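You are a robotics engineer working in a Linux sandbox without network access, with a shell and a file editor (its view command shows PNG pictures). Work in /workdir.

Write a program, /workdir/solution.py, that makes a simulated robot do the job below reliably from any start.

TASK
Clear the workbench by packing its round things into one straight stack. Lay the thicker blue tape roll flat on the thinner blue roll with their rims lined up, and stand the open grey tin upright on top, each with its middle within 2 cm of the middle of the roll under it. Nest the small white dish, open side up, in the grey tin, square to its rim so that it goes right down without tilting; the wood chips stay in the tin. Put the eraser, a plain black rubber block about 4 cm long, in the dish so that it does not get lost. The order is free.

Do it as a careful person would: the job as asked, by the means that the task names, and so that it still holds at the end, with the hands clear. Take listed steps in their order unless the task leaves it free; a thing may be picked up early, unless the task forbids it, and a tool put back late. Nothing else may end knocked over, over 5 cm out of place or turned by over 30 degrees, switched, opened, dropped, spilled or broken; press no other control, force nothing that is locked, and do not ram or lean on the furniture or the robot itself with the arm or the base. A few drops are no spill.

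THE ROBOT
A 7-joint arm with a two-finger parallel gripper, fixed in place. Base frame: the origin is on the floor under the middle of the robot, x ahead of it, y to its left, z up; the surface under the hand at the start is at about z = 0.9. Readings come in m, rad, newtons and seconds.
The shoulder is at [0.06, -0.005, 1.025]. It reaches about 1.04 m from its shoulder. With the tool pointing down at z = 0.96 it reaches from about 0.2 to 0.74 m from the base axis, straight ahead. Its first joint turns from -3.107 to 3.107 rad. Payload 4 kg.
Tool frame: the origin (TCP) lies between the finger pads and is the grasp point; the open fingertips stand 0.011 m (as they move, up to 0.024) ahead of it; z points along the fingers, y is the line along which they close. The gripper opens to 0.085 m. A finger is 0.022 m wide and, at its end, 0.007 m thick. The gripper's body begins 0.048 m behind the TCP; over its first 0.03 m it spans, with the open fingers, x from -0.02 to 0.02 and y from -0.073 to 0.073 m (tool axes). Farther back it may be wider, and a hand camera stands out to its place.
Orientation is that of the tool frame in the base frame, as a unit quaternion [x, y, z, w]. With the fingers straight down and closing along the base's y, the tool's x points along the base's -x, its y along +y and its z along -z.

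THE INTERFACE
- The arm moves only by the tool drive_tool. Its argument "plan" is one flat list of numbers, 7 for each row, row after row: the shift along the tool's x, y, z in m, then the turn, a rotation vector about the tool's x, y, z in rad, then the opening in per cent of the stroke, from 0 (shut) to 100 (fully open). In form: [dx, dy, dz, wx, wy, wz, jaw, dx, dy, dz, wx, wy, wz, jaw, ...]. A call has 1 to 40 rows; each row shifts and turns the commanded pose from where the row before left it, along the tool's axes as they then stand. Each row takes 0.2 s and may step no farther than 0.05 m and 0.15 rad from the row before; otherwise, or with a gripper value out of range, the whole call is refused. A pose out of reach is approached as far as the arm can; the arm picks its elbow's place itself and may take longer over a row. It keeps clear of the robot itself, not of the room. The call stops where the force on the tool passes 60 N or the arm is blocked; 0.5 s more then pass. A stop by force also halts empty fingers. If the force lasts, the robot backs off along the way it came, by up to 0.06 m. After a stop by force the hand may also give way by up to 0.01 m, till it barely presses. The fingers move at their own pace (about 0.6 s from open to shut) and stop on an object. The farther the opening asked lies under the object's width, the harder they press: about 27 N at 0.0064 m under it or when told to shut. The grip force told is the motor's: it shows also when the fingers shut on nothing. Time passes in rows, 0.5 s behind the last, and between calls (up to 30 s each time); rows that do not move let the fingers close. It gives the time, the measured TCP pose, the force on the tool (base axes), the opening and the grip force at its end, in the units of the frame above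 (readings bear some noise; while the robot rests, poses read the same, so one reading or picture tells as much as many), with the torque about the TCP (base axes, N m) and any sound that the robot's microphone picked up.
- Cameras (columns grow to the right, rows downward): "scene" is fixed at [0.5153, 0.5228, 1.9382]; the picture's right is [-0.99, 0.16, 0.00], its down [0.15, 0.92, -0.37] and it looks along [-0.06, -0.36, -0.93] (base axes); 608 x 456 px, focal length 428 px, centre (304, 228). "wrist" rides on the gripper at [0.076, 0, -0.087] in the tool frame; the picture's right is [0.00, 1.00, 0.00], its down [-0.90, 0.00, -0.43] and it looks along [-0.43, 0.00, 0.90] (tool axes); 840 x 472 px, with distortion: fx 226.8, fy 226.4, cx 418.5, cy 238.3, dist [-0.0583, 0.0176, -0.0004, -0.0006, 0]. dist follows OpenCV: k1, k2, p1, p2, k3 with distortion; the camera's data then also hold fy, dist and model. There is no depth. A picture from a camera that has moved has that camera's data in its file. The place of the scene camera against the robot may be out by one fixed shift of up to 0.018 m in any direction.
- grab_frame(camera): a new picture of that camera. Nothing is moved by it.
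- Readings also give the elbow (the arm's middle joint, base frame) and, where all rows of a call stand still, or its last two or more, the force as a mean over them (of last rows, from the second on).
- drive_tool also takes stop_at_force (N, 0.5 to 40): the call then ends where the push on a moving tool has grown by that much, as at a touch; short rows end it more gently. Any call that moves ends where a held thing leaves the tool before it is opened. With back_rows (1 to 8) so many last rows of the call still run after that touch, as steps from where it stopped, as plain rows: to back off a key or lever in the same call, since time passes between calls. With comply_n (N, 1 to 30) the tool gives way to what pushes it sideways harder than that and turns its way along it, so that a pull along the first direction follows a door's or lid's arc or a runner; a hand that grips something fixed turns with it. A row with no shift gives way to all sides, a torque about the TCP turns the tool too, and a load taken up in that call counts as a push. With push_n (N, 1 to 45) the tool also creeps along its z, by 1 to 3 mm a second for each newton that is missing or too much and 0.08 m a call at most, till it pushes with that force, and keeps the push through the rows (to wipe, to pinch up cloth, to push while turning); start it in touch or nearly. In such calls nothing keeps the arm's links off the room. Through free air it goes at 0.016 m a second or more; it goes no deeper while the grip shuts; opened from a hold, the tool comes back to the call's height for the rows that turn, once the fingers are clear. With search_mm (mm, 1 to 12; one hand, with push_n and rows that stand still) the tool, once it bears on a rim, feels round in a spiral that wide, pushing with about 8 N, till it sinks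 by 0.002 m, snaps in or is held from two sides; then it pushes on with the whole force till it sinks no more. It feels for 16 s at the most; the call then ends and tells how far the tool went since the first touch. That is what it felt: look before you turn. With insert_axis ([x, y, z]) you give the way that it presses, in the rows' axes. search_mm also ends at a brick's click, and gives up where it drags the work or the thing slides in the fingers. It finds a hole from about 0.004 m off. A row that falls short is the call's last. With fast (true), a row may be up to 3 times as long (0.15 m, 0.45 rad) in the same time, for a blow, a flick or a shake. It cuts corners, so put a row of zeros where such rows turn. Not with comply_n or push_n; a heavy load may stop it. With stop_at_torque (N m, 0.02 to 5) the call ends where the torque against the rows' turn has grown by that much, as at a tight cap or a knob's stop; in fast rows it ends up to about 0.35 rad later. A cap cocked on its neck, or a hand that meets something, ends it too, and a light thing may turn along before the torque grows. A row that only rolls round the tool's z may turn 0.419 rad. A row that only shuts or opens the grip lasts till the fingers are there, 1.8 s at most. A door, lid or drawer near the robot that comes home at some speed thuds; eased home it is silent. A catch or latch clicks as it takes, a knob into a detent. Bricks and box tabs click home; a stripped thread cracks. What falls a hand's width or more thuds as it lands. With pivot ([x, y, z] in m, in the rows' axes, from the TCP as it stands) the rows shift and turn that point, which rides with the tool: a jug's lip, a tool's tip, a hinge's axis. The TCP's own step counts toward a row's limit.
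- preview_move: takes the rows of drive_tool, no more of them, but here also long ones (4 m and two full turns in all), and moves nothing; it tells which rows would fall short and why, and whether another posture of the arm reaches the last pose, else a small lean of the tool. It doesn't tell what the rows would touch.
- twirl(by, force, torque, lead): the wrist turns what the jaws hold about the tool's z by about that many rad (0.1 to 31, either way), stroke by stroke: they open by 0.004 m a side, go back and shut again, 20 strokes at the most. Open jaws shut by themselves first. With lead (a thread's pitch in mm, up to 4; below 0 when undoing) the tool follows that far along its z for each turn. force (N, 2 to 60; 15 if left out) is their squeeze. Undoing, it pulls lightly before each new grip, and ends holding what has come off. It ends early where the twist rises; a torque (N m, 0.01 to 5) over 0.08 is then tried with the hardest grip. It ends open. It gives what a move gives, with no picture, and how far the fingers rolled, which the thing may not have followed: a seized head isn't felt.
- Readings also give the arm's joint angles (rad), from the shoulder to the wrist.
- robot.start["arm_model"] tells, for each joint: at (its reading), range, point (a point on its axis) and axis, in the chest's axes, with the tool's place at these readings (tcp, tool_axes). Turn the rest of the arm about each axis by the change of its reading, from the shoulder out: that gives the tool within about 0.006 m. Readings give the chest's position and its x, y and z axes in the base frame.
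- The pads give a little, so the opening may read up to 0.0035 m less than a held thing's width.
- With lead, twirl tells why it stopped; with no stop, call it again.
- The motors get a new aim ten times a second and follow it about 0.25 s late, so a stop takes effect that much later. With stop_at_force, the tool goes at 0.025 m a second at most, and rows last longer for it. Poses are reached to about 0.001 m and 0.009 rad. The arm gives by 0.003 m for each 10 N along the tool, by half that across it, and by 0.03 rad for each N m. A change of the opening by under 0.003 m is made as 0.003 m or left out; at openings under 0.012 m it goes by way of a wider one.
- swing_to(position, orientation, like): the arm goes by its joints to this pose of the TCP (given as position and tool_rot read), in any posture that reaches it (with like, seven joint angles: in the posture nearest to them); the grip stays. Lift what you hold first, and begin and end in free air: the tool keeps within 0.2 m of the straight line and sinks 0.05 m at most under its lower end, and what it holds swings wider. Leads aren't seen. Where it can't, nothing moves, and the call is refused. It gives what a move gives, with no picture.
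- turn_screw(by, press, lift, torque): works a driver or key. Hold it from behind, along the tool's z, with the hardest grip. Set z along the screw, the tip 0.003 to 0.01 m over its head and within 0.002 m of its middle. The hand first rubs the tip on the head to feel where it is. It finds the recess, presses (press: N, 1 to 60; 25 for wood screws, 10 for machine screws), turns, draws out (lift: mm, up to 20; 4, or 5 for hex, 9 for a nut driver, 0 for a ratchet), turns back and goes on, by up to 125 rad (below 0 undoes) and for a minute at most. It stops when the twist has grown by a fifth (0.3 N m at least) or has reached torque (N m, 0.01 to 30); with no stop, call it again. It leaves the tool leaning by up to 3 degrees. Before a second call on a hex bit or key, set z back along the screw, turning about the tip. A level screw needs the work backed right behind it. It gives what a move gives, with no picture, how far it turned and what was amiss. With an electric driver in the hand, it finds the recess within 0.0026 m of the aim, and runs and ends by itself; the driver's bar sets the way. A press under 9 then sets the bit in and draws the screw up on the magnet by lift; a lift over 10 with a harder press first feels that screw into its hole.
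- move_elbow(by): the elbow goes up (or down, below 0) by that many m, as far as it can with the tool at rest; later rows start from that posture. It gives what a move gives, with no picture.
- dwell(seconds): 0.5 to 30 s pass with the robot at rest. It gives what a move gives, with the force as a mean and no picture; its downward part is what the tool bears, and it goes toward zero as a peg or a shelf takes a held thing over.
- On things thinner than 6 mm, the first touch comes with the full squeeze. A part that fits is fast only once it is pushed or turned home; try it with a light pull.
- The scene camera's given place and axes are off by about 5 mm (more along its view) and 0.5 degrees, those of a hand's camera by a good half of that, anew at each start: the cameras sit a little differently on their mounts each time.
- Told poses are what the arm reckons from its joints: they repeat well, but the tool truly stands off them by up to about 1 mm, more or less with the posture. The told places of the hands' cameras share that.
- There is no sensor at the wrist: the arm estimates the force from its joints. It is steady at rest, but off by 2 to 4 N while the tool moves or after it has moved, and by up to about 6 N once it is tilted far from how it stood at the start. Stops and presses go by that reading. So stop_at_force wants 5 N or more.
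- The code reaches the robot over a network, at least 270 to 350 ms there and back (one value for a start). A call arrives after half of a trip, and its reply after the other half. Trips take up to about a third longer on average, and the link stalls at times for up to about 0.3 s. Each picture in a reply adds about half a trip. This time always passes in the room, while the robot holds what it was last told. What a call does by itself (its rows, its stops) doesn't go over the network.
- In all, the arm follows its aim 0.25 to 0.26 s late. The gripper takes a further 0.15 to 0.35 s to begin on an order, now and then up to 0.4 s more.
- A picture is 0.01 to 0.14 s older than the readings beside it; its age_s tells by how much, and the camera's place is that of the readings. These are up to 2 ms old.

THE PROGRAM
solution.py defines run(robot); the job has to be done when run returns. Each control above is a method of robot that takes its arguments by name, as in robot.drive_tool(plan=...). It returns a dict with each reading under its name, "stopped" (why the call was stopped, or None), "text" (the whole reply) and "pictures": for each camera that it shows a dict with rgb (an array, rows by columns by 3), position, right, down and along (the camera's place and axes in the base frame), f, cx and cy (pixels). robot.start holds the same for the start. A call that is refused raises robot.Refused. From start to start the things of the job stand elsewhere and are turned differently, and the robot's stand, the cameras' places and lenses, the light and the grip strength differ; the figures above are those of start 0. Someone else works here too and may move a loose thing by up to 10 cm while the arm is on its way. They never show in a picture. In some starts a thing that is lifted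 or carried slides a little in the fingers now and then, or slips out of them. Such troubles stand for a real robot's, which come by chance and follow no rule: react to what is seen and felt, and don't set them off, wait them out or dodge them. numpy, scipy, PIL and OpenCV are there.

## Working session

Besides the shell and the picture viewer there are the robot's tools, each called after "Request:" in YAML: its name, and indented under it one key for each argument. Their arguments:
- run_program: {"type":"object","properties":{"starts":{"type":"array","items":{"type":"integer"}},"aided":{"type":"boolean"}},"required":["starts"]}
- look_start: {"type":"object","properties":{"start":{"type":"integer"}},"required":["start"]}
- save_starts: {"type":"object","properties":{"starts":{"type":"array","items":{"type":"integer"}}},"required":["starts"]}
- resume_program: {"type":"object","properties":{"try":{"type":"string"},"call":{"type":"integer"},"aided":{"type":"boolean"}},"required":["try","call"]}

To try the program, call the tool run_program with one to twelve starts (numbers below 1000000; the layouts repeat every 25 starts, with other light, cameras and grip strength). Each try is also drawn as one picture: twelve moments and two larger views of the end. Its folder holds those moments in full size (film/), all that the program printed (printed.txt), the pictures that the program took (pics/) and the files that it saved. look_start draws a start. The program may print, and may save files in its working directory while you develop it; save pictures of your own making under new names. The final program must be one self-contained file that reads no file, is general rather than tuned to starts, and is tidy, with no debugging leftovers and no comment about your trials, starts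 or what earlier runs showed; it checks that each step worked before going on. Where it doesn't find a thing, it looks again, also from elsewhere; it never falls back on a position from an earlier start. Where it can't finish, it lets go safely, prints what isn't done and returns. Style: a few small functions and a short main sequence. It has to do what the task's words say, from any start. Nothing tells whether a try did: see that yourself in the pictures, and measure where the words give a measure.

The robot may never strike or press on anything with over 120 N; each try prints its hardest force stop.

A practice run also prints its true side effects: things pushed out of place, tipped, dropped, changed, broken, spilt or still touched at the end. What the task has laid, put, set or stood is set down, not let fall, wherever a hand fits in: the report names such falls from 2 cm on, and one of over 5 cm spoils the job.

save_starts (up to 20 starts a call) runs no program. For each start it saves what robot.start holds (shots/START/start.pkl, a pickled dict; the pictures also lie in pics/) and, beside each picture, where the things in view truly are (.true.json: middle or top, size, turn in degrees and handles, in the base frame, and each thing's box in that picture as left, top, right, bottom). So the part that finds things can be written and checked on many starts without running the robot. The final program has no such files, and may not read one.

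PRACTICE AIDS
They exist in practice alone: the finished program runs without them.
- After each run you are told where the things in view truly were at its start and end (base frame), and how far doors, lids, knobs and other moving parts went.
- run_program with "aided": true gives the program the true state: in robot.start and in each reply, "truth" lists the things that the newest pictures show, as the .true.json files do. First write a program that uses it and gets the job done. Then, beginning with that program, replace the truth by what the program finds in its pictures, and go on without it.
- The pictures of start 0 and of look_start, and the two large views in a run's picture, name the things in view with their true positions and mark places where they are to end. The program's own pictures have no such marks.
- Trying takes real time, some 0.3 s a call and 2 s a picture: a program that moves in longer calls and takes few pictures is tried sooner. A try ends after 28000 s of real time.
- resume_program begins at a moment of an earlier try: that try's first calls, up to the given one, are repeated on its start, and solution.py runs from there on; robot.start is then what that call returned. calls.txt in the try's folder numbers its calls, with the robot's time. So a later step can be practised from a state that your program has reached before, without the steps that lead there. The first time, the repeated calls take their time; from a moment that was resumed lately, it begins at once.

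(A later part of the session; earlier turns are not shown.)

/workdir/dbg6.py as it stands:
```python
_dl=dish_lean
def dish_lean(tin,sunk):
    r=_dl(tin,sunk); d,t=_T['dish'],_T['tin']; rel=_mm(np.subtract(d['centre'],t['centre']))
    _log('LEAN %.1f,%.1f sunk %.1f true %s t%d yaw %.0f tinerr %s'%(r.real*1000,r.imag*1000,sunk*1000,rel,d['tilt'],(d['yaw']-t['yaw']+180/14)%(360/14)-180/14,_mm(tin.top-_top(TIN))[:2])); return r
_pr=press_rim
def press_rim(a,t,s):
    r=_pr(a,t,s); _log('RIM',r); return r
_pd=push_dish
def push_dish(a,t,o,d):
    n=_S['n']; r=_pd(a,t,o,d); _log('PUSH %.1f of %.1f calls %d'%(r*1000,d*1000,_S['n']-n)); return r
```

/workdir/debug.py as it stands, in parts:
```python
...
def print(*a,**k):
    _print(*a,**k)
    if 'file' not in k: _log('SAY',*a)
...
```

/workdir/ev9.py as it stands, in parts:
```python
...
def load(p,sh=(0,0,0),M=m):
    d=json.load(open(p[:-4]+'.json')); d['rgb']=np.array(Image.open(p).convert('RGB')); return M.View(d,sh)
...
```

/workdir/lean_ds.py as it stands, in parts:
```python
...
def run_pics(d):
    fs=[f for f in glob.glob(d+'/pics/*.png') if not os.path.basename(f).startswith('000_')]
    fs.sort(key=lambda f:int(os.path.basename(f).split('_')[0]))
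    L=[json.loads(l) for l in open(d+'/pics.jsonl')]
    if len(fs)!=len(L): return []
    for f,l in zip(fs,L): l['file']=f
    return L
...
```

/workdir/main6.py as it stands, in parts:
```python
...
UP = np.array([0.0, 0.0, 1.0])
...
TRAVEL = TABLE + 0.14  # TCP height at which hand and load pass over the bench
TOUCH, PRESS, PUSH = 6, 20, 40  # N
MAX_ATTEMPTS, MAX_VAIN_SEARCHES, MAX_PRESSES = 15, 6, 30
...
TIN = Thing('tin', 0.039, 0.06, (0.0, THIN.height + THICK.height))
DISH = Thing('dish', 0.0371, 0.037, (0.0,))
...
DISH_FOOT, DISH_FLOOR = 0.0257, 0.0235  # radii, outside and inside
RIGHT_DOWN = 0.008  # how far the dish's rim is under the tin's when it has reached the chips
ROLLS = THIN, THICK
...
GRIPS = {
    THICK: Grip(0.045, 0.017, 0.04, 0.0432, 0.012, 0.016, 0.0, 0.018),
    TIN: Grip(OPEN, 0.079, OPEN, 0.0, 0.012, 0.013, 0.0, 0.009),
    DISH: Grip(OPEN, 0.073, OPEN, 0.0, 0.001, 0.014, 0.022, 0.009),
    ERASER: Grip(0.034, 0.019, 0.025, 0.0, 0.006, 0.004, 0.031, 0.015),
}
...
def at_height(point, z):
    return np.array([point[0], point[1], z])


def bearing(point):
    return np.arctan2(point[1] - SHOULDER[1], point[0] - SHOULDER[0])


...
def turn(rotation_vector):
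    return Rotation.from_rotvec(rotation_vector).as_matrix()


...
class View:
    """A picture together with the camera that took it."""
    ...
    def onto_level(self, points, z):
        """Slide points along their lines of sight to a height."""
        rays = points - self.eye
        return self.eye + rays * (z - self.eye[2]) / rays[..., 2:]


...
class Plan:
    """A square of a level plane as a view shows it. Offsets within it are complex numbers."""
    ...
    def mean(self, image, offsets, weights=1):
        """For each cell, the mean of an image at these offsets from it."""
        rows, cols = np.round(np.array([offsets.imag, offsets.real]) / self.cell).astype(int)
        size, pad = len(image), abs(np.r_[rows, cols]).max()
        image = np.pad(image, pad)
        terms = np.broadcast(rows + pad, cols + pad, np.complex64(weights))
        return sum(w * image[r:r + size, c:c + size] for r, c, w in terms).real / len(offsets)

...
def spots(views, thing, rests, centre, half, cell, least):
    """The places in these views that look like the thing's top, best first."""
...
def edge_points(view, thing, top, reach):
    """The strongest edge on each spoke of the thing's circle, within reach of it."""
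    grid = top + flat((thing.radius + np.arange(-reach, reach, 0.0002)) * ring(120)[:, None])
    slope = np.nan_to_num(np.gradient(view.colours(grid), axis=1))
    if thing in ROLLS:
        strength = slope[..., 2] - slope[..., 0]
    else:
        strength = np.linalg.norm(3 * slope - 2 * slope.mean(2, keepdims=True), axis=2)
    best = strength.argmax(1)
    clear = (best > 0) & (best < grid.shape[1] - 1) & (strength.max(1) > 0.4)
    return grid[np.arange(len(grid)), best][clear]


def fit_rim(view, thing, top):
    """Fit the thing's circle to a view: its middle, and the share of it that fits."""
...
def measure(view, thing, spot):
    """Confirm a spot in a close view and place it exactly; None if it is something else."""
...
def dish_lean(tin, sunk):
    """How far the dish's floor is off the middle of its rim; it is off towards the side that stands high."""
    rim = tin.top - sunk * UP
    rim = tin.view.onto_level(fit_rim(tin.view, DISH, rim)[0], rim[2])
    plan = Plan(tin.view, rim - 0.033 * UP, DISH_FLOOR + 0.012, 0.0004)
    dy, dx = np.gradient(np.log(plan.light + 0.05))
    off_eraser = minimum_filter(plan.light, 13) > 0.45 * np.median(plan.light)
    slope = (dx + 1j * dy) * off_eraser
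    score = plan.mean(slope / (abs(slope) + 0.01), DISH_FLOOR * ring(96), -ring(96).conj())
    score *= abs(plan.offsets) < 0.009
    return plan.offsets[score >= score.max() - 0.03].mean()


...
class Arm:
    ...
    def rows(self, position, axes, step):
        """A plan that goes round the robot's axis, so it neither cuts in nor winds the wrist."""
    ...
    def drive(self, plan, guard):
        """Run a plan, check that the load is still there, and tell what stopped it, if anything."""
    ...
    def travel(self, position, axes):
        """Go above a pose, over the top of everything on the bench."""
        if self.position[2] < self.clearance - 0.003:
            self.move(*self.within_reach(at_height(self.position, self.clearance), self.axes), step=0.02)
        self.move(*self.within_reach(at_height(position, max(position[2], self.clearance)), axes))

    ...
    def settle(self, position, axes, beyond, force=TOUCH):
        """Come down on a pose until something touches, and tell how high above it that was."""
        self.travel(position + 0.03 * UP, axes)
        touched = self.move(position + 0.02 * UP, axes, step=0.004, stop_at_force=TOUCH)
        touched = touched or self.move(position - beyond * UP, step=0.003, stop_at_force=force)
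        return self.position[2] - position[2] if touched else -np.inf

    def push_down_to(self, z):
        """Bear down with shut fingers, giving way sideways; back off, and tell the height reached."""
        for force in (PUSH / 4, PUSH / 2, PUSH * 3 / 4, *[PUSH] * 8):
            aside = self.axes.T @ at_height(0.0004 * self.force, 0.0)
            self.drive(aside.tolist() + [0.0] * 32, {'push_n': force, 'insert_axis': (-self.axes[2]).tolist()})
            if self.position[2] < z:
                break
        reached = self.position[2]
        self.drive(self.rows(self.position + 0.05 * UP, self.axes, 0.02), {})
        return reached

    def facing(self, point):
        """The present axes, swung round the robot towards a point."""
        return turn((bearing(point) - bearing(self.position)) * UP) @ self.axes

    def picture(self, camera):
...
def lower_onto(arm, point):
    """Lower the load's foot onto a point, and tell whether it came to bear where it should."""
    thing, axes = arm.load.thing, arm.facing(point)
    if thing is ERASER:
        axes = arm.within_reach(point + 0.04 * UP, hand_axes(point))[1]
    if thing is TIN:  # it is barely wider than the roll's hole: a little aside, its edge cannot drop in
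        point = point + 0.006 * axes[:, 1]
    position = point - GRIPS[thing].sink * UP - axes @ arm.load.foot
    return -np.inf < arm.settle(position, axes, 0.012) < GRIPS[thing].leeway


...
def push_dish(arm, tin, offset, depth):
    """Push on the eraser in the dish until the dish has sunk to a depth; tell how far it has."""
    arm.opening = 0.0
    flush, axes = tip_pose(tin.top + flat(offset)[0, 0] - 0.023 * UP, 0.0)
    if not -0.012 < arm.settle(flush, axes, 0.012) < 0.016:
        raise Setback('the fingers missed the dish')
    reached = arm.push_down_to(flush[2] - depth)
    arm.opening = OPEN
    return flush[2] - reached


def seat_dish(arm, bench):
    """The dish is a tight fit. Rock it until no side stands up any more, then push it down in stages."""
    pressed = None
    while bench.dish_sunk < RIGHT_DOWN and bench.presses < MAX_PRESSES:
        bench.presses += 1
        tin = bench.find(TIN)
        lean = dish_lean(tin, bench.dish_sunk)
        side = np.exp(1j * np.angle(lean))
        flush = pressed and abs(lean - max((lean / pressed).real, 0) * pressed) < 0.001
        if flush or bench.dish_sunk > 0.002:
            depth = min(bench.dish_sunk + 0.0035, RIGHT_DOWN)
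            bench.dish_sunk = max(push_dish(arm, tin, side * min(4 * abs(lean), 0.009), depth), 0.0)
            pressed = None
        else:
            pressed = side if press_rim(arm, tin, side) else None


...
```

View /workdir/v/sunk.png

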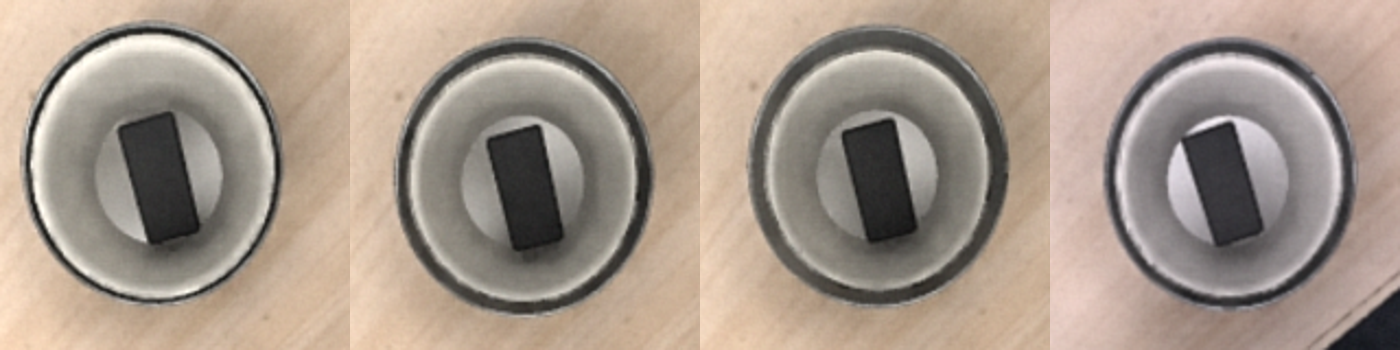

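```bash
cd /workdir && cat > tin_ds.py <<'EOF'
import glob,os,pickle,json,numpy as np
import main6 as M
from lean_ds import run_pics
from PIL import Image
def pics(d):
    L=run_pics(d)
    if L: return L
    fs=[f for f in glob.glob(d+'/pics/*.png') if not os.path.basename(f).startswith('000_')]
    fs.sort(key=lambda f:int(os.path.basename(f).split('_')[0]))
    L=[json.loads(l) for l in open(d+'/pics.jsonl')]
    fs=fs[-len(L):]
    if len(fs)<len(L) or any(l['cam'] not in f for f,l in zip(fs,L)): return []
    for f,l in zip(fs,L): l['file']=f
    return L
out=[]
for d in sorted(glob.glob('runs/*')):
    n=int(d[5:8])
    if n<20 or not os.path.exists(d+'/pics.jsonl'): continue
    for l in pics(d):
        T=l['truth']
        if l['cam']!='wrist' or 'tin' not in T or 'dish' not in T or l.get('want')!='tin' or l['held']=='tin' or T['tin']['tilt']>2: continue
        if not any(l['shift']) and n<62: continue
        c,t=np.array(T['dish']['centre']),np.array(T['tin']['centre'])
        R,p=np.array(l['R']),np.array(l['p']); eye=p+R@M.CAMERA
        ray=t+[0,0,.03]-eye
        if np.degrees(np.arccos(ray@R[:,2]/np.linalg.norm(ray)))>25 or np.linalg.norm(ray)>0.27: continue
        if not l['held'] and np.degrees(np.arccos(ray@R[:,2]/np.linalg.norm(ray)))>8: continue
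        l['obl']=np.degrees(np.arccos(-ray[2]/np.linalg.norm(ray)))
        l['kind']=('empty' if np.linalg.norm(c-t)>0.025 else 'sunk' if c[2]-t[2]<0.0085 else 'flush')+('-stack' if t[2]>0.97 else '')+('-held' if l['held'] else '')
        out.append(l)
pickle.dump(out,open('tin.pkl','wb'))
import collections; print(collections.Counter(l['kind'] for l in out))
EOF
python3 tin_ds.py
cat > tin_e.py <<'EOF'
import pickle,json,sys,numpy as np,importlib
from PIL import Image
from multiprocessing import Pool
M=importlib.import_module(sys.argv[1])
np.set_printoptions(precision=2,suppress=True,linewidth=170)
D=pickle.load(open('tin.pkl','rb'))
def view(l):
    p=json.load(open(l['file'][:-4]+'.json')); p['rgb']=np.array(Image.open(l['file']).convert('RGB'))
    return M.View(p,np.array(l['shift']))
def one(l):
    v=view(l); c=np.array(l['truth']['tin']['centre'])+0.03*M.UP
    rests=M.TIN.rests[1:] if 'stack' in l['kind'] else M.TIN.rests
    f=M.spots([v],M.TIN,rests,c+[0.004,-0.003,0],0.05,0.0015,0.45)
    if not f: return [np.nan]*5
    top,share=M.fit_rim(v,M.TIN,f[0]); s=M.measure(v,M.TIN,f[0])
    return [s is not None,np.hypot(*(v.onto_level(top,f[0][2])-c)[:2])*1000,(top-f[0])[2]*1000,share,abs(f[0][2]-c[2])>0.02]
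if __name__=='__main__':
    R=np.array(Pool(4).map(one,D),float); K=np.array([l['kind'] for l in D]); np.save('tin_r.npy',R)
    for k in np.unique(K):
        r=R[K==k]; n=np.isnan(r[:,0]).sum(); r=r[~np.isnan(r[:,0])]
        print('%-12s n %d nospot %d fail %d wronglevel %d'%(k,len(r)+n,n,(r[:,0]==0).sum(),r[:,4].sum()),'xy',np.percentile(r[:,1],[50,95,100]),'dz',np.percentile(r[:,2],[0,5,50,95,100]),'share',np.percentile(r[:,3],[0,5,50]))
EOF
time python3 tin_e.py main
python3 - <<'EOF'
s=open('main6.py').read()
a='''        strength = np.linalg.norm(3 * slope - 2 * slope.mean(2, keepdims=True), axis=2)
'''
b='''        shade = slope.mean(2, keepdims=True)
        counted = np.maximum(shade, 0) if thing is TIN else shade  # where it darkens, the dish in the tin ends
        strength = np.linalg.norm(3 * (slope - shade) + counted, axis=2)
'''
assert a in s
open('main6.py','w').write(s.replace(a,b))
EOF
python3 tin_e.py main6
```

```text
Counter({'flush': 411, 'flush-stack': 151, 'empty': 140, 'empty-held': 83, 'empty-stack': 17, 'sunk': 15, 'empty-stack-held': 14})
empty        n 140 nospot 0 fail 1 wronglevel 0 xy [1.04 2.63 5.1 ] dz [-5.36  3.15  4.95  6.58  9.99] share [0.51 0.7  0.83]
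empty-held   n 83 nospot 0 fail 0 wronglevel 0 xy [1.08 2.   3.66] dz [-2.01  0.7   4.33  5.39  6.05] share [0.57 0.67 0.81]
empty-stack  n 17 nospot 0 fail 1 wronglevel 0 xy [2.09 3.   3.27] dz [5.14 5.17 6.13 8.76 8.91] share [0.55 0.56 0.68]
empty-stack-held n 14 nospot 0 fail 0 wronglevel 0 xy [1.34 4.19 4.31] dz [3.99 4.19 5.43 5.79 6.01] share [0.67 0.67 0.82]
flush        n 411 nospot 0 fail 0 wronglevel 0 xy [1.25 3.03 5.83] dz [-16.45 -12.39  -7.56  -4.25  -0.81] share [0.73 0.95 1.  ]
flush-stack  n 151 nospot 0 fail 1 wronglevel 0 xy [1.55 2.72 4.54] dz [-13.52 -12.97  -9.07  -3.21   5.54] share [0.47 0.81 0.97]
sunk         n 15 nospot 0 fail 11 wronglevel 0 xy [1.78 4.21 4.5 ] dz [-23.64 -23.16 -19.42  -4.61   2.39] share [0.51 0.53 0.9 ]
empty        n 140 nospot 0 fail 0 wronglevel 0 xy [1.06 2.64 3.02] dz [ 0.63  3.3   5.14  7.07 10.95] share [0.68 0.72 0.82]
empty-held   n 83 nospot 0 fail 0 wronglevel 0 xy [1.07 2.06 3.1 ] dz [0.14 1.79 4.74 6.01 6.78] share [0.69 0.73 0.83]
empty-stack  n 17 nospot 0 fail 2 wronglevel 0 xy [2.01 3.04 3.44] dz [1.46 1.79 7.13 8.76 8.94] share [0.52 0.54 0.7 ]
empty-stack-held n 14 nospot 0 fail 0 wronglevel 0 xy [0.84 2.71 2.87] dz [-4.26 -4.02  2.07  5.69  5.7 ] share [0.62 0.64 0.8 ]
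flush        n 411 nospot 0 fail 0 wronglevel 0 xy [1.29 2.63 5.5 ] dz [-11.42  -1.15   1.01   3.96   5.55] share [0.6  0.88 0.97]
flush-stack  n 151 nospot 0 fail 7 wronglevel 0 xy [1.1  2.96 5.29] dz [-2.14 -0.52  0.78  8.67  9.91] share [0.47 0.58 0.86]
sunk         n 15 nospot 0 fail 0 wronglevel 0 xy [1.72 2.7  2.76] dz [-4.13 -3.98 -2.94  2.86  3.63] share [0.66 0.68 0.78]
real	0m18.932s
user	0m34.910s
sys	0m2.078s
```

```bash
cd /workdir && python3 - <<'EOF'
s=open('main6.py').read()
a='''    """How far the dish's floor is off the middle of its rim; it is off towards the side that stands high."""
    rim = tin.top - sunk * UP
    rim = tin.view.onto_level(fit_rim(tin.view, DISH, rim)[0], rim[2])
    plan = Plan(tin.view, rim - 0.033 * UP, DISH_FLOOR + 0.012, 0.0004)
'''
b='''    """How far the dish's floor is off the tin's middle; it is off towards the side that stands high."""
    plan = Plan(tin.view, tin.top - (0.033 + sunk) * UP, DISH_FLOOR + 0.012, 0.0004)
'''
assert a in s
open('main6.py','w').write(s.replace(a,b))
EOF
cat main6.py debug.py dbg6.py > solution.py
cat > seat.py <<'EOF'
import sys,re
for d in sys.argv[1:]:
    try: L=open(d+'/log.txt').read().split('\n')
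    except: continue
    out=[]
    for l in L:
        if 'LEAN' in l:
            m=re.search(r'LEAN (\S+),(\S+) sunk \S+ true \[(.*?)\] t(\d+) yaw (\S+)',l); z=m.group(3).split()[2].strip('.')
            out.append('z%s/t%s/y%s/l%.1f'%(z,m.group(4),m.group(5),abs(complex(float(m.group(1)),float(m.group(2))))))
        if 'RIM' in l: out.append('R' if 'True' in l else 'r')
        if 'PUSH' in l: out.append('P'+l.split('PUSH')[1].split()[0]+'('+l.split()[-1]+')')
        if 'SAY' in l and 'Done' not in l: out.append('<'+l.split('SAY')[1].strip()[:50]+'>')
        if 'RESULT' in l: out.append('\n     = '+re.sub(r'\s+',' ',l.split('RESULT')[1])+' T'+l.split()[0])
    print(d[5:].replace('_start',':'),' '.join(out))
EOF
```

```text
(no output)
```

Request:
run_program:
  starts: [4000,4009,4001,4013,4015,4022]
  aided: true

```text
start 4000: the program ran to its end; ended at 346 s after 189 calls; force stops 0; side effects: none; picture: runs/078_start4000/film.png
truly, at the start (base frame, m): blue masking tape roll middle [0.48, 0.37, 0.971], turned -45.0 degrees; masking tape middle [0.699, 0.198, 0.912], turned 42.0 degrees; scrap tin middle [0.664, -0.084, 0.93], turned -63.0 degrees; white oil dish middle [0.62, 0.041, 0.918], turned 40.0 degrees; black eraser middle [0.303, 0.592, 0.914], turned -39.0 degrees; mahogany offcut middle [0.228, 0.282, 0.933], turned -90.0 degrees; blue pencil middle [0.381, 0.32, 0.906], turned -117.0 degrees; inner handscrew handle middle [0.38, 0.39, 0.927], turned to -0.0 degrees (shut 0.0, open 360.0); fret spacing card middle [0.425, 0.211, 0.902], turned -107.0 degrees; wooden handscrew clamp middle [0.438, 0.387, 0.925], turned -108.0 degrees; spiral notepad middle [0.336, 0.429, 0.905], turned -111.0 degrees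; loose ebony fretboard middle [0.268, 0.483, 0.912], turned -132.0 degrees; green bench mat middle [0.247, 0.483, 0.901], turned -45.0 degrees; handscrew jaw middle [0.49, 0.386, 0.925], turned to -0.0 degrees (shut -12.0, open 38.0); small glue bottle middle [0.246, 0.52, 0.911], turned -133.0 degrees; outer handscrew handle middle [0.553, 0.333, 0.926], turned to -0.0 degrees (shut 0.0, open 360.0)
truly, at the end (base frame, m): blue masking tape roll middle [0.701, 0.2, 0.949], turned -66.0 degrees; masking tape middle [0.699, 0.198, 0.912], turned 42.0 degrees; scrap tin middle [0.702, 0.195, 1.003], turned -35.0 degrees; white oil dish middle [0.702, 0.195, 1.006], turned 42.0 degrees; black eraser middle [0.703, 0.195, 0.997], turned -173.0 degrees; fret spacing card middle [0.425, 0.211, 0.902], turned -107.0 degrees; outer handscrew handle middle [0.553, 0.333, 0.926], turned to -0.0 degrees (shut 0.0, open 360.0); blue pencil middle [0.381, 0.32, 0.906], turned -117.0 degrees; handscrew jaw middle [0.49, 0.386, 0.925], turned to -0.0 degrees (shut -12.0, open 38.0); wooden handscrew clamp middle [0.438, 0.387, 0.925], turned -108.0 degrees; inner handscrew handle middle [0.38, 0.39, 0.927], turned to -0.0 degrees (shut 0.0, open 360.0); mahogany offcut middle [0.228, 0.282, 0.933], turned -90.0 degrees; spiral notepad middle [0.336, 0.429, 0.905], turned -111.0 degrees
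truly, parts that move: inner handscrew handle turns from 0 (shut) to 360 (open) degrees: -0 at the start, -0 to -0 on the way, -0 at the end; handscrew jaw turns from -12 (shut) to 38 (open) degrees: -0 at the start, -0 to -0 on the way, -0 at the end; outer handscrew handle turns from 0 (shut) to 360 (open) degrees: -0 at the start, -0 to -0 on the way, -0 at the end
Done.

start 4009: the program ran to its end; ended at 296 s after 163 calls; force stops 0; side effects: none; picture: runs/078_start4009/film.png
truly, at the start (base frame, m): blue masking tape roll middle [0.48, 0.441, 0.971], turned -45.0 degrees; masking tape middle [0.677, 0.303, 0.912], turned 97.0 degrees; scrap tin middle [0.794, 0.127, 0.93], turned 61.0 degrees; white oil dish middle [0.549, 0.149, 0.918], turned 29.0 degrees; black eraser middle [0.303, 0.663, 0.914], turned -39.0 degrees; fret spacing card middle [0.425, 0.281, 0.902], turned -107.0 degrees; mahogany offcut middle [0.228, 0.352, 0.933], turned -90.0 degrees; blue pencil middle [0.381, 0.391, 0.906], turned -117.0 degrees; outer handscrew handle middle [0.553, 0.404, 0.926], turned to -0.0 degrees (shut 0.0, open 360.0); wooden handscrew clamp middle [0.438, 0.458, 0.925], turned -108.0 degrees; inner handscrew handle middle [0.38, 0.461, 0.927], turned to -0.0 degrees (shut 0.0, open 360.0); blue bar clamp middle [0.46, 0.022, 0.734], turned -45.0 degrees; blue bar clamp pad middle [0.521, -0.039, 0.747], slid to -0.0 (shut 0.0, open 0.025)
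truly, at the end (base frame, m): blue masking tape roll middle [0.678, 0.305, 0.949], turned -61.0 degrees; masking tape middle [0.677, 0.303, 0.912], turned 97.0 degrees; scrap tin middle [0.678, 0.297, 1.003], turned 78.0 degrees; white oil dish middle [0.679, 0.298, 1.006], turned 27.0 degrees; black eraser middle [0.679, 0.297, 0.997], turned -167.0 degrees; fret spacing card middle [0.425, 0.281, 0.902], turned -107.0 degrees; outer handscrew handle middle [0.553, 0.404, 0.926], turned to -0.0 degrees (shut 0.0, open 360.0); blue pencil middle [0.381, 0.391, 0.906], turned -117.0 degrees; wooden handscrew clamp middle [0.438, 0.458, 0.925], turned -108.0 degrees; handscrew jaw middle [0.49, 0.456, 0.925], turned to -0.0 degrees (shut -12.0, open 38.0); mahogany offcut middle [0.228, 0.352, 0.933], turned -90.0 degrees; inner handscrew handle middle [0.38, 0.461, 0.927], turned to 0.0 degrees (shut 0.0, open 360.0); spiral notepad middle [0.336, 0.499, 0.905], turned -111.0 degrees
truly, parts that move: outer handscrew handle turns from 0 (shut) to 360 (open) degrees: -0 at the start, -0 to -0 on the way, -0 at the end; inner handscrew handle turns from 0 (shut) to 360 (open) degrees: -0 at the start, -0 to -0 on the way, 0 at the end; blue bar clamp pad slides from 0 (shut) to 25 (open) mm: -0 at the start, -0 to -0 on the way, -0 at the end; handscrew jaw turns from -12 (shut) to 38 (open) degrees: -0 at the start, -0 to -0 on the way, -0 at the end
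Done.

start 4001: the program ran to its end; ended at 292 s after 158 calls; force stops 0; side effects: none; picture: runs/078_start4001/film.png
truly, at the start (base frame, m): blue masking tape roll middle [0.48, 0.37, 0.971], turned -45.0 degrees; masking tape middle [0.76, 0.091, 0.912], turned 121.0 degrees; scrap tin middle [0.574, -0.048, 0.93], turned 3.0 degrees; white oil dish middle [0.605, 0.205, 0.918], turned 21.0 degrees; black eraser middle [0.303, 0.592, 0.914], turned -39.0 degrees; mahogany offcut middle [0.228, 0.281, 0.933], turned -90.0 degrees; inner handscrew handle middle [0.38, 0.39, 0.927], turned to -0.0 degrees (shut 0.0, open 360.0); loose ebony fretboard middle [0.268, 0.483, 0.912], turned -132.0 degrees; spiral notepad middle [0.336, 0.428, 0.905], turned -111.0 degrees; blue pencil middle [0.381, 0.32, 0.906], turned -117.0 degrees; green bench mat middle [0.247, 0.483, 0.901], turned -45.0 degrees; wooden handscrew clamp middle [0.438, 0.387, 0.925], turned -108.0 degrees; small glue bottle middle [0.246, 0.52, 0.911], turned -133.0 degrees; guitar neck middle [0.041, 0.516, 0.976], turned 63.0 degrees; fret spacing card middle [0.425, 0.21, 0.902], turned -107.0 degrees; handscrew jaw middle [0.49, 0.386, 0.925], turned to -0.0 degrees (shut -12.0, open 38.0)
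truly, at the end (base frame, m): blue masking tape roll middle [0.759, 0.094, 0.949], turned -73.0 degrees; masking tape middle [0.76, 0.091, 0.912], turned 121.0 degrees; scrap tin middle [0.759, 0.089, 1.003], turned 8.0 degrees; white oil dish middle [0.76, 0.089, 1.007], turned 8.0 degrees; black eraser middle [0.758, 0.089, 0.999], turned -171.0 degrees; fret spacing card middle [0.425, 0.21, 0.902], turned -107.0 degrees; outer handscrew handle middle [0.553, 0.333, 0.926], turned to 0.0 degrees (shut 0.0, open 360.0); blue pencil middle [0.381, 0.32, 0.906], turned -117.0 degrees; handscrew jaw middle [0.49, 0.386, 0.925], turned to 0.0 degrees (shut -12.0, open 38.0); wooden handscrew clamp middle [0.438, 0.387, 0.925], turned -108.0 degrees; mahogany offcut middle [0.228, 0.281, 0.933], turned -90.0 degrees; inner handscrew handle middle [0.381, 0.39, 0.927], turned to -0.0 degrees (shut 0.0, open 360.0)
truly, parts that move: inner handscrew handle turns from 0 (shut) to 360 (open) degrees: -0 at the start, -0 to -0 on the way, -0 at the end; handscrew jaw turns from -12 (shut) to 38 (open) degrees: -0 at the start, -0 to -0 on the way, 0 at the end; outer handscrew handle turns from 0 (shut) to 360 (open) degrees: -0 at the start, -0 to -0 on the way, 0 at the end; blue bar clamp pad slides from 0 (shut) to 25 (open) mm: -0 at the start, -0 to -0 on the way, -0 at the end; blue bar clamp jaw slides from 0 (shut) to 420 (open) mm: 0 at the start, 0 to 0 on the way, 0 at the end; blue bar clamp handle turns from 0 (shut) to 360 (open) degrees: -0 at the start, -0 to -0 on the way, -0 at the end; grey bar clamp pad slides from 0 (shut) to 25 (open) mm: 0 at the start, 0 to 0 on the way, 0 at the end; grey bar clamp handle turns from 0 (shut) to 360 (open) degrees: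 0 at the start, 0 to 0 on the way, 0 at the end
Done.

start 4013: the program ran to its end; ended at 301 s after 155 calls; force stops 0; side effects: none; picture: runs/078_start4013/film.png
truly, at the start (base frame, m): blue masking tape roll middle [0.516, 0.405, 0.971], turned -45.0 degrees; masking tape middle [0.827, 0.178, 0.912], turned 92.0 degrees; scrap tin middle [0.798, 0.013, 0.93], turned -134.0 degrees; white oil dish middle [0.56, 0.064, 0.918], turned -27.0 degrees; black eraser middle [0.339, 0.627, 0.914], turned -39.0 degrees; blue bar clamp pad middle [0.556, -0.074, 0.747], slid to -0.0 (shut 0.0, open 0.025)
truly, at the end (base frame, m): blue masking tape roll middle [0.828, 0.18, 0.949], turned -67.0 degrees; masking tape middle [0.827, 0.178, 0.912], turned 92.0 degrees; scrap tin middle [0.829, 0.176, 1.003], turned -115.0 degrees; white oil dish middle [0.83, 0.176, 1.006], turned -13.0 degrees; black eraser middle [0.829, 0.176, 0.998], turned -157.0 degrees; fret spacing card middle [0.46, 0.246, 0.902], turned -107.0 degrees; outer handscrew handle middle [0.588, 0.369, 0.926], turned to -0.0 degrees (shut 0.0, open 360.0); blue pencil middle [0.417, 0.356, 0.906], turned -117.0 degrees; mahogany offcut middle [0.263, 0.317, 0.933], turned -90.0 degrees; wooden handscrew clamp middle [0.473, 0.422, 0.925], turned -108.0 degrees; handscrew jaw middle [0.525, 0.421, 0.925], turned to -0.0 degrees (shut -12.0, open 38.0); inner handscrew handle middle [0.416, 0.425, 0.927], turned to 0.0 degrees (shut 0.0, open 360.0)
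truly, parts that move: blue bar clamp pad slides from 0 (shut) to 25 (open) mm: -0 at the start, -0 to -0 on the way, -0 at the end; outer handscrew handle turns from 0 (shut) to 360 (open) degrees: -0 at the start, -0 to -0 on the way, -0 at the end; handscrew jaw turns from -12 (shut) to 38 (open) degrees: -0 at the start, -0 to -0 on the way, -0 at the end; inner handscrew handle turns from 0 (shut) to 360 (open) degrees: -0 at the start, -0 to -0 on the way, 0 at the end; blue bar clamp jaw slides from 0 (shut) to 420 (open) mm: 0 at the start, 0 to 0 on the way, 0 at the end; blue bar clamp handle turns from 0 (shut) to 360 (open) degrees: -0 at the start, -0 to -0 on the way, -0 at the end; grey bar clamp handle turns from 0 (shut) to 360 (open) degrees: 0 at the start, 0 to 0 on the way, 0 at the end; grey bar clamp jaw slides from 0 (shut) to 420 (open) mm: 0 at the start, 0 to 0 on the way, 0 at the end
Done.

start 4015: the program ran to its end; ended at 345 s after 192 calls; force stops 0; side effects: none; picture: runs/078_start4015/film.png
truly, at the start (base frame, m): blue masking tape roll middle [0.445, 0.405, 0.971], turned -45.0 degrees; masking tape middle [0.682, 0.099, 0.912], turned 50.0 degrees; scrap tin middle [0.517, 0.015, 0.93], turned -174.0 degrees; white oil dish middle [0.458, 0.125, 0.918], turned -142.0 degrees; black eraser middle [0.268, 0.627, 0.914], turned -39.0 degrees; fret spacing card middle [0.389, 0.246, 0.902], turned -107.0 degrees; outer handscrew handle middle [0.518, 0.369, 0.926], turned to -0.0 degrees (shut 0.0, open 360.0); blue pencil middle [0.346, 0.356, 0.906], turned -117.0 degrees; wood chip middle [0.515, 0.033, 0.908], turned -174.0 degrees; wooden handscrew clamp middle [0.402, 0.422, 0.925],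 turned -108.0 degrees; wood chip middle [0.517, 0.015, 0.908], turned -170.0 degrees; handscrew jaw middle [0.455, 0.421, 0.925], turned to -0.0 degrees (shut -12.0, open 38.0); inner handscrew handle middle [0.345, 0.425, 0.927], turned to -0.0 degrees (shut 0.0, open 360.0); wood chip middle [0.519, -0.003, 0.908], turned -166.0 degrees; mahogany offcut middle [0.193, 0.317, 0.933], turned -90.0 degrees; spiral notepad middle [0.301, 0.464, 0.905], turned -111.0 degrees
truly, at the end (base frame, m): blue masking tape roll middle [0.682, 0.1, 0.949], turned -80.0 degrees; masking tape middle [0.682, 0.099, 0.912], turned 50.0 degrees; scrap tin middle [0.682, 0.095, 1.003], turned -168.0 degrees; white oil dish middle [0.682, 0.094, 1.006], turned -142.0 degrees; black eraser middle [0.681, 0.096, 0.998], turned -161.0 degrees; fret spacing card middle [0.389, 0.246, 0.902], turned -107.0 degrees; outer handscrew handle middle [0.518, 0.369, 0.926], turned to -0.0 degrees (shut 0.0, open 360.0); blue pencil middle [0.346, 0.356, 0.906], turned -117.0 degrees; handscrew jaw middle [0.455, 0.421, 0.925], turned to -0.0 degrees (shut -12.0, open 38.0)
truly, parts that move: outer handscrew handle turns from 0 (shut) to 360 (open) degrees: -0 at the start, -0 to -0 on the way, -0 at the end; handscrew jaw turns from -12 (shut) to 38 (open) degrees: -0 at the start, -0 to -0 on the way, -0 at the end; inner handscrew handle turns from 0 (shut) to 360 (open) degrees: -0 at the start, -0 to -0 on the way, 0 at the end; blue bar clamp pad slides from 0 (shut) to 25 (open) mm: -0 at the start, -0 to -0 on the way, -0 at the end; blue bar clamp jaw slides from 0 (shut) to 420 (open) mm: 0 at the start, 0 to 0 on the way, 0 at the end; blue bar clamp handle turns from 0 (shut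) to 360 (open) degrees: -0 at the start, -0 to -0 on the way, -0 at the end; grey bar clamp pad slides from 0 (shut) to 25 (open) mm: 0 at the start, 0 to 0 on the way, 0 at the end; grey bar clamp handle turns from 0 (shut) to 360 (open) degrees: 0 at the start, 0 to 0 on the way, 0 at the end
Setback: the thick roll did not come to rest on the thin roll
Done.

start 4022: the program ran to its end; ended at 315 s after 163 calls; force stops 0; side effects: none; picture: runs/078_start4022/film.png
truly, at the start (base frame, m): blue masking tape roll middle [0.516, 0.405, 0.971], turned -45.0 degrees; masking tape middle [0.788, 0.274, 0.912], turned -49.0 degrees; scrap tin middle [0.781, 0.0, 0.93], turned 95.0 degrees; white oil dish middle [0.571, 0.096, 0.918], turned 76.0 degrees; black eraser middle [0.338, 0.627, 0.914], turned -39.0 degrees; fret spacing card middle [0.46, 0.246, 0.902], turned -107.0 degrees; mahogany offcut middle [0.263, 0.317, 0.933], turned -90.0 degrees; blue pencil middle [0.416, 0.356, 0.906], turned -117.0 degrees; inner handscrew handle middle [0.416, 0.425, 0.927], turned to -0.0 degrees (shut 0.0, open 360.0); wooden handscrew clamp middle [0.473, 0.422, 0.925], turned -108.0 degrees; outer handscrew handle middle [0.588, 0.369, 0.926], turned to -0.0 degrees (shut 0.0, open 360.0); handscrew jaw middle [0.525, 0.421, 0.925], turned to -0.0 degrees (shut -12.0, open 38.0); blue bar clamp middle [0.495, -0.014, 0.734], turned -45.0 degrees
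truly, at the end (base frame, m): blue masking tape roll middle [0.789, 0.273, 0.949], turned -61.0 degrees; masking tape middle [0.788, 0.274, 0.912], turned -49.0 degrees; scrap tin middle [0.791, 0.269, 1.003], turned 118.0 degrees; white oil dish middle [0.792, 0.269, 1.006], turned 93.0 degrees; black eraser middle [0.791, 0.269, 0.998], turned -152.0 degrees; fret spacing card middle [0.46, 0.246, 0.902], turned -107.0 degrees; outer handscrew handle middle [0.588, 0.369, 0.926], turned to -0.0 degrees (shut 0.0, open 360.0); blue pencil middle [0.416, 0.356, 0.906], turned -117.0 degrees; wooden handscrew clamp middle [0.473, 0.422, 0.925], turned -108.0 degrees; mahogany offcut middle [0.263, 0.317, 0.933], turned -90.0 degrees; handscrew jaw middle [0.525, 0.421, 0.925], turned to -0.0 degrees (shut -12.0, open 38.0); inner handscrew handle middle [0.416, 0.425, 0.927], turned to 0.0 degrees (shut 0.0, open 360.0); spiral notepad middle [0.371, 0.464, 0.905], turned -111.0 degrees
truly, parts that move: inner handscrew handle turns from 0 (shut) to 360 (open) degrees: -0 at the start, -0 to -0 on the way, 0 at the end; outer handscrew handle turns from 0 (shut) to 360 (open) degrees: -0 at the start, -0 to -0 on the way, -0 at the end; handscrew jaw turns from -12 (shut) to 38 (open) degrees: -0 at the start, -0 to -0 on the way, -0 at the end; blue bar clamp handle turns from 0 (shut) to 360 (open) degrees: -0 at the start, -0 to -0 on the way, -0 at the end; blue bar clamp jaw slides from 0 (shut) to 420 (open) mm: 0 at the start, 0 to 0 on the way, 0 at the end; grey bar clamp handle turns from 0 (shut) to 360 (open) degrees: 0 at the start, 0 to 0 on the way, 0 at the end
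Setback: the fingers missed the dish
Done.
```

```bash
cd /workdir && python3 seat.py runs/078*
```

```text
078:4000 z16/t3/y12/l1.6 r z16/t4/y12/l1.9 r z16/t4/y11/l2.6 R z16/t6/y10/l3.1 R z16/t9/y6/l7.4 R z13/t6/y1/l3.4 R z12/t1/y1/l0.9 P3.5(10) z6/t1/y-0/l0.4 P7.6(12) z2/t1/y-0/l0.7 P8.4(8) 
     =  thick roll [ 2. 2. 37.] t0 tin [ 1. -5. 54.] t0 dish [0. 0. 3.] t2 eraser [ 1. 0. -9.] t2 T345.7
078:4001 z15/t2/y-7/l0.3 R z15/t3/y-6/l2.3 R z13/t3/y-1/l1.9 R z12/t1/y0/l0.4 P4.0(8) z8/t2/y0/l0.9 P7.7(11) z4/t1/y0/l0.7 P8.3(7) 
     =  thick roll [-1. 3. 37.] t0 tin [ 0. -5. 54.] t0 dish [1. 0. 4.] t1 eraser [-2. 0. -8.] t1 T291.5
078:4009 z12/t0/y0/l0.4 R z12/t0/y0/l0.6 P3.7(11) z7/t3/y0/l2.0 P7.2(15) z3/t2/y-1/l1.0 P8.3(11) 
     =  thick roll [ 1. 2. 37.] t0 tin [ 0. -8. 54.] t0 dish [1. 1. 3.] t4 eraser [ 0. -1. -9.] t4 T295.4
078:4013 z11/t3/y0/l1.7 R z11/t2/y0/l1.1 P3.8(11) z7/t2/y0/l1.7 P7.9(15) z3/t2/y0/l1.3 P8.1(7) 
     =  thick roll [ 1. 2. 37.] t0 tin [ 1. -4. 54.] t0 dish [1. 0. 3.] t4 eraser [-1. 0. -8.] t4 T300.4
078:4015 <Setback: the thick roll did not come to rest on th> z15/t1/y-7/l0.9 R z15/t4/y-7/l1.3 R z14/t4/y-5/l2.5 R z12/t4/y0/l1.6 R z12/t1/y0/l0.2 P4.0(9) z7/t1/y0/l1.1 P7.8(11) z3/t1/y-1/l0.5 P8.4(7) 
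     =  thick roll [ 0. 1. 37.] t0 tin [ 0. -5. 54.] t0 dish [ 0. -1. 3.] t1 eraser [-1. 2. -8.] t1 T344.5
078:4022 z12/t4/y-0/l2.8 R z11/t1/y-0/l0.7 P3.9(10) z7/t2/y-0/l1.3 P7.5(14) z3/t2/y1/l1.4 <Setback: the fingers missed the dish> z3/t2/y1/l1.5 P8.3(9) 
     =  thick roll [ 1. -1. 37.] t0 tin [ 2. -4. 54.] t0 dish [1. 0. 3.] t4 eraser [-1. 0. -8.] t4 T314.6
```

```bash
cd /workdir && sed -n '/RIM True/,/PICK tin/p' runs/078_start4022/log.txt | grep -v "fit \|FOUND" | sed 's/ w 0.* held None//; s/j \[.*\] *//' | cut -c1-120; grep -B8 "did not come" runs/078_start4015/log.txt | cut -c1-170; grep -h LEAN runs/078_start4009/log.txt runs/078_start4013/log.txt
```

```text
175.9 RIM True
177.4   mv 93   [0.7797 0.0354 1.0262] F [1.4, -1.6, -0.1] 
178.4   mv 94   [0.7793 0.0357 1.0405] F [1.1, -1.2, -0.9] 
179.8   mv 95   [ 0.7025 -0.0013  1.0413] F [0.1, 0.0, 0.7] 
179.8 LEAN 0.1,0.7 sunk 0.0 true [ 0.  1. 11.] t1 yaw -0 tinerr [-0.6  0.5]
182.4   mv 97   [0.785  0.0022 1.041 ] F [-1.6, 0.1, 0.4] 
186.4   mv 98 G [0.7852 0.0023 0.9841] F [-0.8, -0.5, 1.3] 
189.3   mv 99 G [0.7847 0.0025 0.9642] F [-1.4, -1.3, 1.6] stopped in row 11: the force on the tool changed by as much  
189.3 SETTLE 0.9 -
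191.2   mv 100   [0.7847 0.0021 0.9637] F [-3.0, -1.3, 9.3] 
193.0   mv 101   [0.7847 0.002  0.9626] F [-2.4, -1.1, 18.5] 
194.8   mv 102   [0.7847 0.0016 0.9617] F [-3.3, -1.5, 28.8] 
196.7   mv 103   [0.7846 0.0014 0.9603] F [-3.3, -1.2, 38.6] 
199.0   mv 104   [0.7851 0.0013 0.9607] F [-2.3, -1.8, 3.0] 
200.8   mv 105   [0.7849 0.0014 0.9594] F [-9.4, -0.4, 30.9] 
202.4   mv 106   [0.7858 0.0003 0.9794] F [-0.4, -1.4, 1.5] 
202.4 PUSH 3.9 of 3.5 calls 10
204.0   mv 107   [0.7858 0.0013 1.0402] F [-1.0, -0.5, 0.4] 
205.7   mv 108   [ 0.7015 -0.0002  1.0409] F [1.2, 0.8, 1.0] 
205.7 LEAN 0.7,-1.1 sunk 3.9 true [1. 0. 7.] t2 yaw -0 tinerr [-0.2  0.8]
208.2   mv 110   [ 0.7881 -0.0042  1.0398] F [-0.1, -1.1, 0.6] 
212.0   mv 111 G [ 0.7883 -0.0043  0.9834] F [0.1, -0.7, 2.9] 
215.2   mv 112 G [ 0.7887 -0.0048  0.9607] F [0.3, -0.9, 4.0] 
215.2 SETTLE -2.6 -
217.0   mv 113   [ 0.7886 -0.0049  0.9603] F [-0.1, -0.9, 9.4] 
218.9   mv 114   [ 0.7885 -0.0047  0.9598] F [-3.4, -0.7, 18.7] 
220.7   mv 115   [ 0.7882 -0.0048  0.9592] F [-3.3, -0.6, 29.6] 
222.5   mv 116   [ 0.7883 -0.0045  0.9584] F [-4.1, -0.4, 38.5] 
224.3   mv 117   [ 0.7881 -0.0045  0.9578] F [-1.9, -0.4, 39.6] 
226.7   mv 118   [ 0.7882 -0.0043  0.9582] F [-1.7, -1.4, 6.3] 
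228.5   mv 119   [ 0.7882 -0.0046  0.9568] F [-9.9, -0.7, 33.7] 
230.3   mv 120   [ 0.7881 -0.0046  0.9563] F [-4.6, -1.3, 38.8] 
232.6   mv 121   [ 0.7881 -0.0045  0.9568] F [-1.3, -1.9, 5.1] 
234.5   mv 122   [ 0.7883 -0.0046  0.9558] F [-10.3, -0.8, 33.5] 
236.1   mv 123   [ 0.7895 -0.0057  0.9766] F [0.3, -1.7, 2.3] 
236.1 PUSH 7.5 of 7.4 calls 14
237.7   mv 124   [ 0.7887 -0.0055  1.0404] F [0.6, -0.3, 0.2] 
239.9   mv 125   [ 0.701  -0.      1.0393] F [-0.8, 1.2, 1.2] 
239.9 LEAN 1.4,0.1 sunk 7.5 true [0. 0. 3.] t2 yaw 1 tinerr [-1.4 -0.2]
242.2   mv 127   [ 0.7924 -0.0006  1.0397] F [-0.3, -0.9, 0.4] 
246.0   mv 128 G [0.7924 0.     0.9829] F [0.9, -0.5, 1.6] 
249.0   mv 129 G [ 0.7926 -0.0005  0.9565] F [-1.1, -0.8, 6.3] 
249.0 SETTLE -inf -
249.0 SAY Setback: the fingers missed the dish
251.1   mv 130   [ 0.7931 -0.0004  1.035 ] F [0.0, -0.5, 1.7] 
253.7   mv 131   [ 0.5091 -0.0015  1.2   ] F [-0.5, 1.0, 1.0] 
255.3 swing [ 0.2  0.1  0.3  1.1 -0.   2.   0.1] None
258.3   mv 133   [ 0.7028 -0.0026  1.0385] F [-1.3, 0.0, 0.9] 
258.3 LEAN 1.5,0.1 sunk 7.5 true [0. 0. 3.] t2 yaw 1 tinerr [-1.3 -0. ]
260.5   mv 135   [ 0.793  -0.001   1.0389] F [0.1, -0.5, 0.6] 
264.5   mv 136 G [ 0.7928 -0.0015  0.9825] F [-0.9, -0.1, 1.8] 
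267.8   mv 137 G [ 0.7927 -0.0014  0.9568] F [-0.5, -0.7, 3.6] 
267.8 SETTLE -6.5 -
269.6   mv 138   [ 0.7935 -0.0016  0.9563] F [-2.8, -0.7, 9.8] 
271.4   mv 139   [ 0.7932 -0.0016  0.9559] F [-2.1, -0.4, 18.8] 
273.2   mv 140   [ 0.7932 -0.0017  0.9556] F [-5.4, -0.5, 29.1] 
275.6   mv 141   [ 0.7935 -0.0018  0.9562] F [-2.2, -0.2, 4.3] 
277.4   mv 142   [ 0.7935 -0.0021  0.955 ] F [-9.7, 0.4, 32.0] 
278.8   mv 143   [ 0.7937 -0.0028  0.9742] F [1.2, -2.1, 0.9] 
278.8 PUSH 8.3 of 8.0 calls 9
280.4   mv 144   [ 0.7941 -0.0026  1.0408] F [-0.6, -0.5, -1.2] 
281.9   mv 145   [ 0.7033 -0.0005  1.0411] F [0.3, 0.8, 1.7] 
281.9 PICK tin
 54.8 PICKED tool tilt 1 w 0.0156 thick roll [0.443, 0.407, 0.995] t0
 56.1   mv 32   [0.4767 0.3767 1.0409] F [-3.1, -1.0, -3.0] w 0.0156 g 31.7 held thick j [ 1.   0.6  0.6  1.  -0.3  1.5  0.3]  
 58.7   mv 33   [0.6061 0.081  1.0396] F [-3.3, 0.9, -3.2] w 0.0156 g 31.8 held thick j [ 0.5  0.6  0.7  1.1 -0.4  1.5  0.4]  
 58.7    fit thin roll moved [ 0.1  0.2 -1. ] err [ 0.7  0.1 -0.5] share 1.00
 58.7 FOUND thin roll [0.6827 0.0991 0.924 ] err [ 0.7  0.1 -0.5]  calls 3
 60.6   mv 35   [0.6938 0.0576 1.04  ] F [-2.8, -4.0, -4.1] w 0.0156 g 31.8 held thick j [ 0.3  0.9  0.7  0.6 -0.5  1.8  0.3]  
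 64.3   mv 36 G [0.6934 0.0572 0.991 ] F [-2.1, -0.3, -3.0] w 0.0156 g 32.4 held thick j [ 0.3  0.9  0.7  0.8 -0.5  1.6  0.4] stopped in row 13: the force on the tool cha
 64.3 SETTLE 22.5 thick roll
 64.3 SAY Setback: the thick roll did not come to rest on the thin roll
160.2 LEAN -0.3,-0.3 sunk 0.0 true [ 0.  0. 12.] t0 yaw 0 tinerr [ 0.3 -0.4]
173.1 LEAN -0.5,-0.3 sunk 0.0 true [ 0.  0. 12.] t0 yaw 0 tinerr [ 0.5 -0.4]
200.0 LEAN 2.0,0.1 sunk 3.7 true [1. 1. 7.] t3 yaw 0 tinerr [0.8 0.3]
235.7 LEAN 1.0,0.0 sunk 7.2 true [0. 1. 3.] t2 yaw -1 tinerr [0.3 0.3]
168.7 LEAN -0.8,1.5 sunk 0.0 true [ 0.  1. 11.] t3 yaw 0 tinerr [0.6 0.2]
181.1 LEAN -0.3,1.1 sunk 0.0 true [ 0.  1. 11.] t2 yaw 0 tinerr [ 0.4 -0.1]
208.8 LEAN 1.2,-1.2 sunk 3.8 true [0. 0. 7.] t2 yaw 0 tinerr [ 0.4 -0.1]
246.2 LEAN 1.3,-0.2 sunk 7.9 true [0. 0. 3.] t2 yaw 0 tinerr [-0.1 -0.9]
```

```bash
cd /workdir && grep -h "stopped\|blocked" runs/078_start4022/calls.txt | head -3; python3 - <<'EOF'
s=open('main6.py').read()
def rep(a,b,n=1):
    global s
    assert s.count(a)==n,(a,s.count(a))
    s=s.replace(a,b)
def cut(a,b,new):
    global s
    i=s.index(a); j=s.index(b,i); s=s[:i]+new+s[j:]
rep("6, 20, 40  # N","6, 20, 35  # N")
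cut("    def push_down_to(self, z):","    def facing(self, point):",'''    def push_down_to(self, z):
        """Bear down with shut fingers and no force sideways; rise again, and tell the height reached."""
        way = -UP - 0.18 * turn(bearing(self.position) * UP)[:, 0]  # under load the arm springs outwards
        for _ in range(10):
            aside = self.axes.T @ at_height(0.0003 * self.force, 0.0)
            push = {'push_n': PUSH, 'insert_axis': (self.axes.T @ way / np.linalg.norm(way)).tolist()}
            self.drive(aside.tolist() + [0.0] * 32, push)
            if self.position[2] < z:
                break
        reached = self.position[2]
        self.drive(self.rows(self.position - 0.04 * way, self.axes, 0.02), {})
        self.travel(self.position, self.axes)
        return reached

''')
rep("RIGHT_DOWN = 0.008  # how far the dish's rim is under the tin's when it has reached the chips","RIGHT_DOWN = 0.007  # how far, at least, the dish's rim is under the tin's when it is down at the chips")
rep("if not -0.012 < arm.settle(flush, axes, 0.012) < 0.016:","if not -0.012 < arm.settle(flush, axes, 0.025) < 0.016:")
rep("depth = min(bench.dish_sunk + 0.0035, RIGHT_DOWN)","depth = min(bench.dish_sunk + 0.004, RIGHT_DOWN + 0.0005)")
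rep('''    return -np.inf < arm.settle(position, axes, 0.012) < GRIPS[thing].leeway
''','''    tries = (arm.settle(position, axes, 0.012) for _ in range(2))  # a touch can be imagined
    return any(-np.inf < height < GRIPS[thing].leeway for height in tries)
''')
open('main6.py','w').write(s)
EOF
cat main6.py debug.py dbg6.py > solution.py; python3 tin_ds.py; python3 tin_e.py main6 | grep sunk
```

```text
Counter({'flush': 439, 'flush-stack': 151, 'empty': 149, 'empty-held': 89, 'sunk': 34, 'empty-stack': 17, 'empty-stack-held': 14, 'sunk-stack': 6})
sunk         n 34 nospot 0 fail 0 wronglevel 0 xy [1.34 2.66 2.76] dz [-4.13 -3.72  0.33  2.52  3.63] share [0.66 0.69 0.77]
sunk-stack   n 6 nospot 0 fail 0 wronglevel 0 xy [0.74 1.99 2.36] dz [1.01 1.04 1.92 4.08 4.1 ] share [0.68 0.68 0.76]
```

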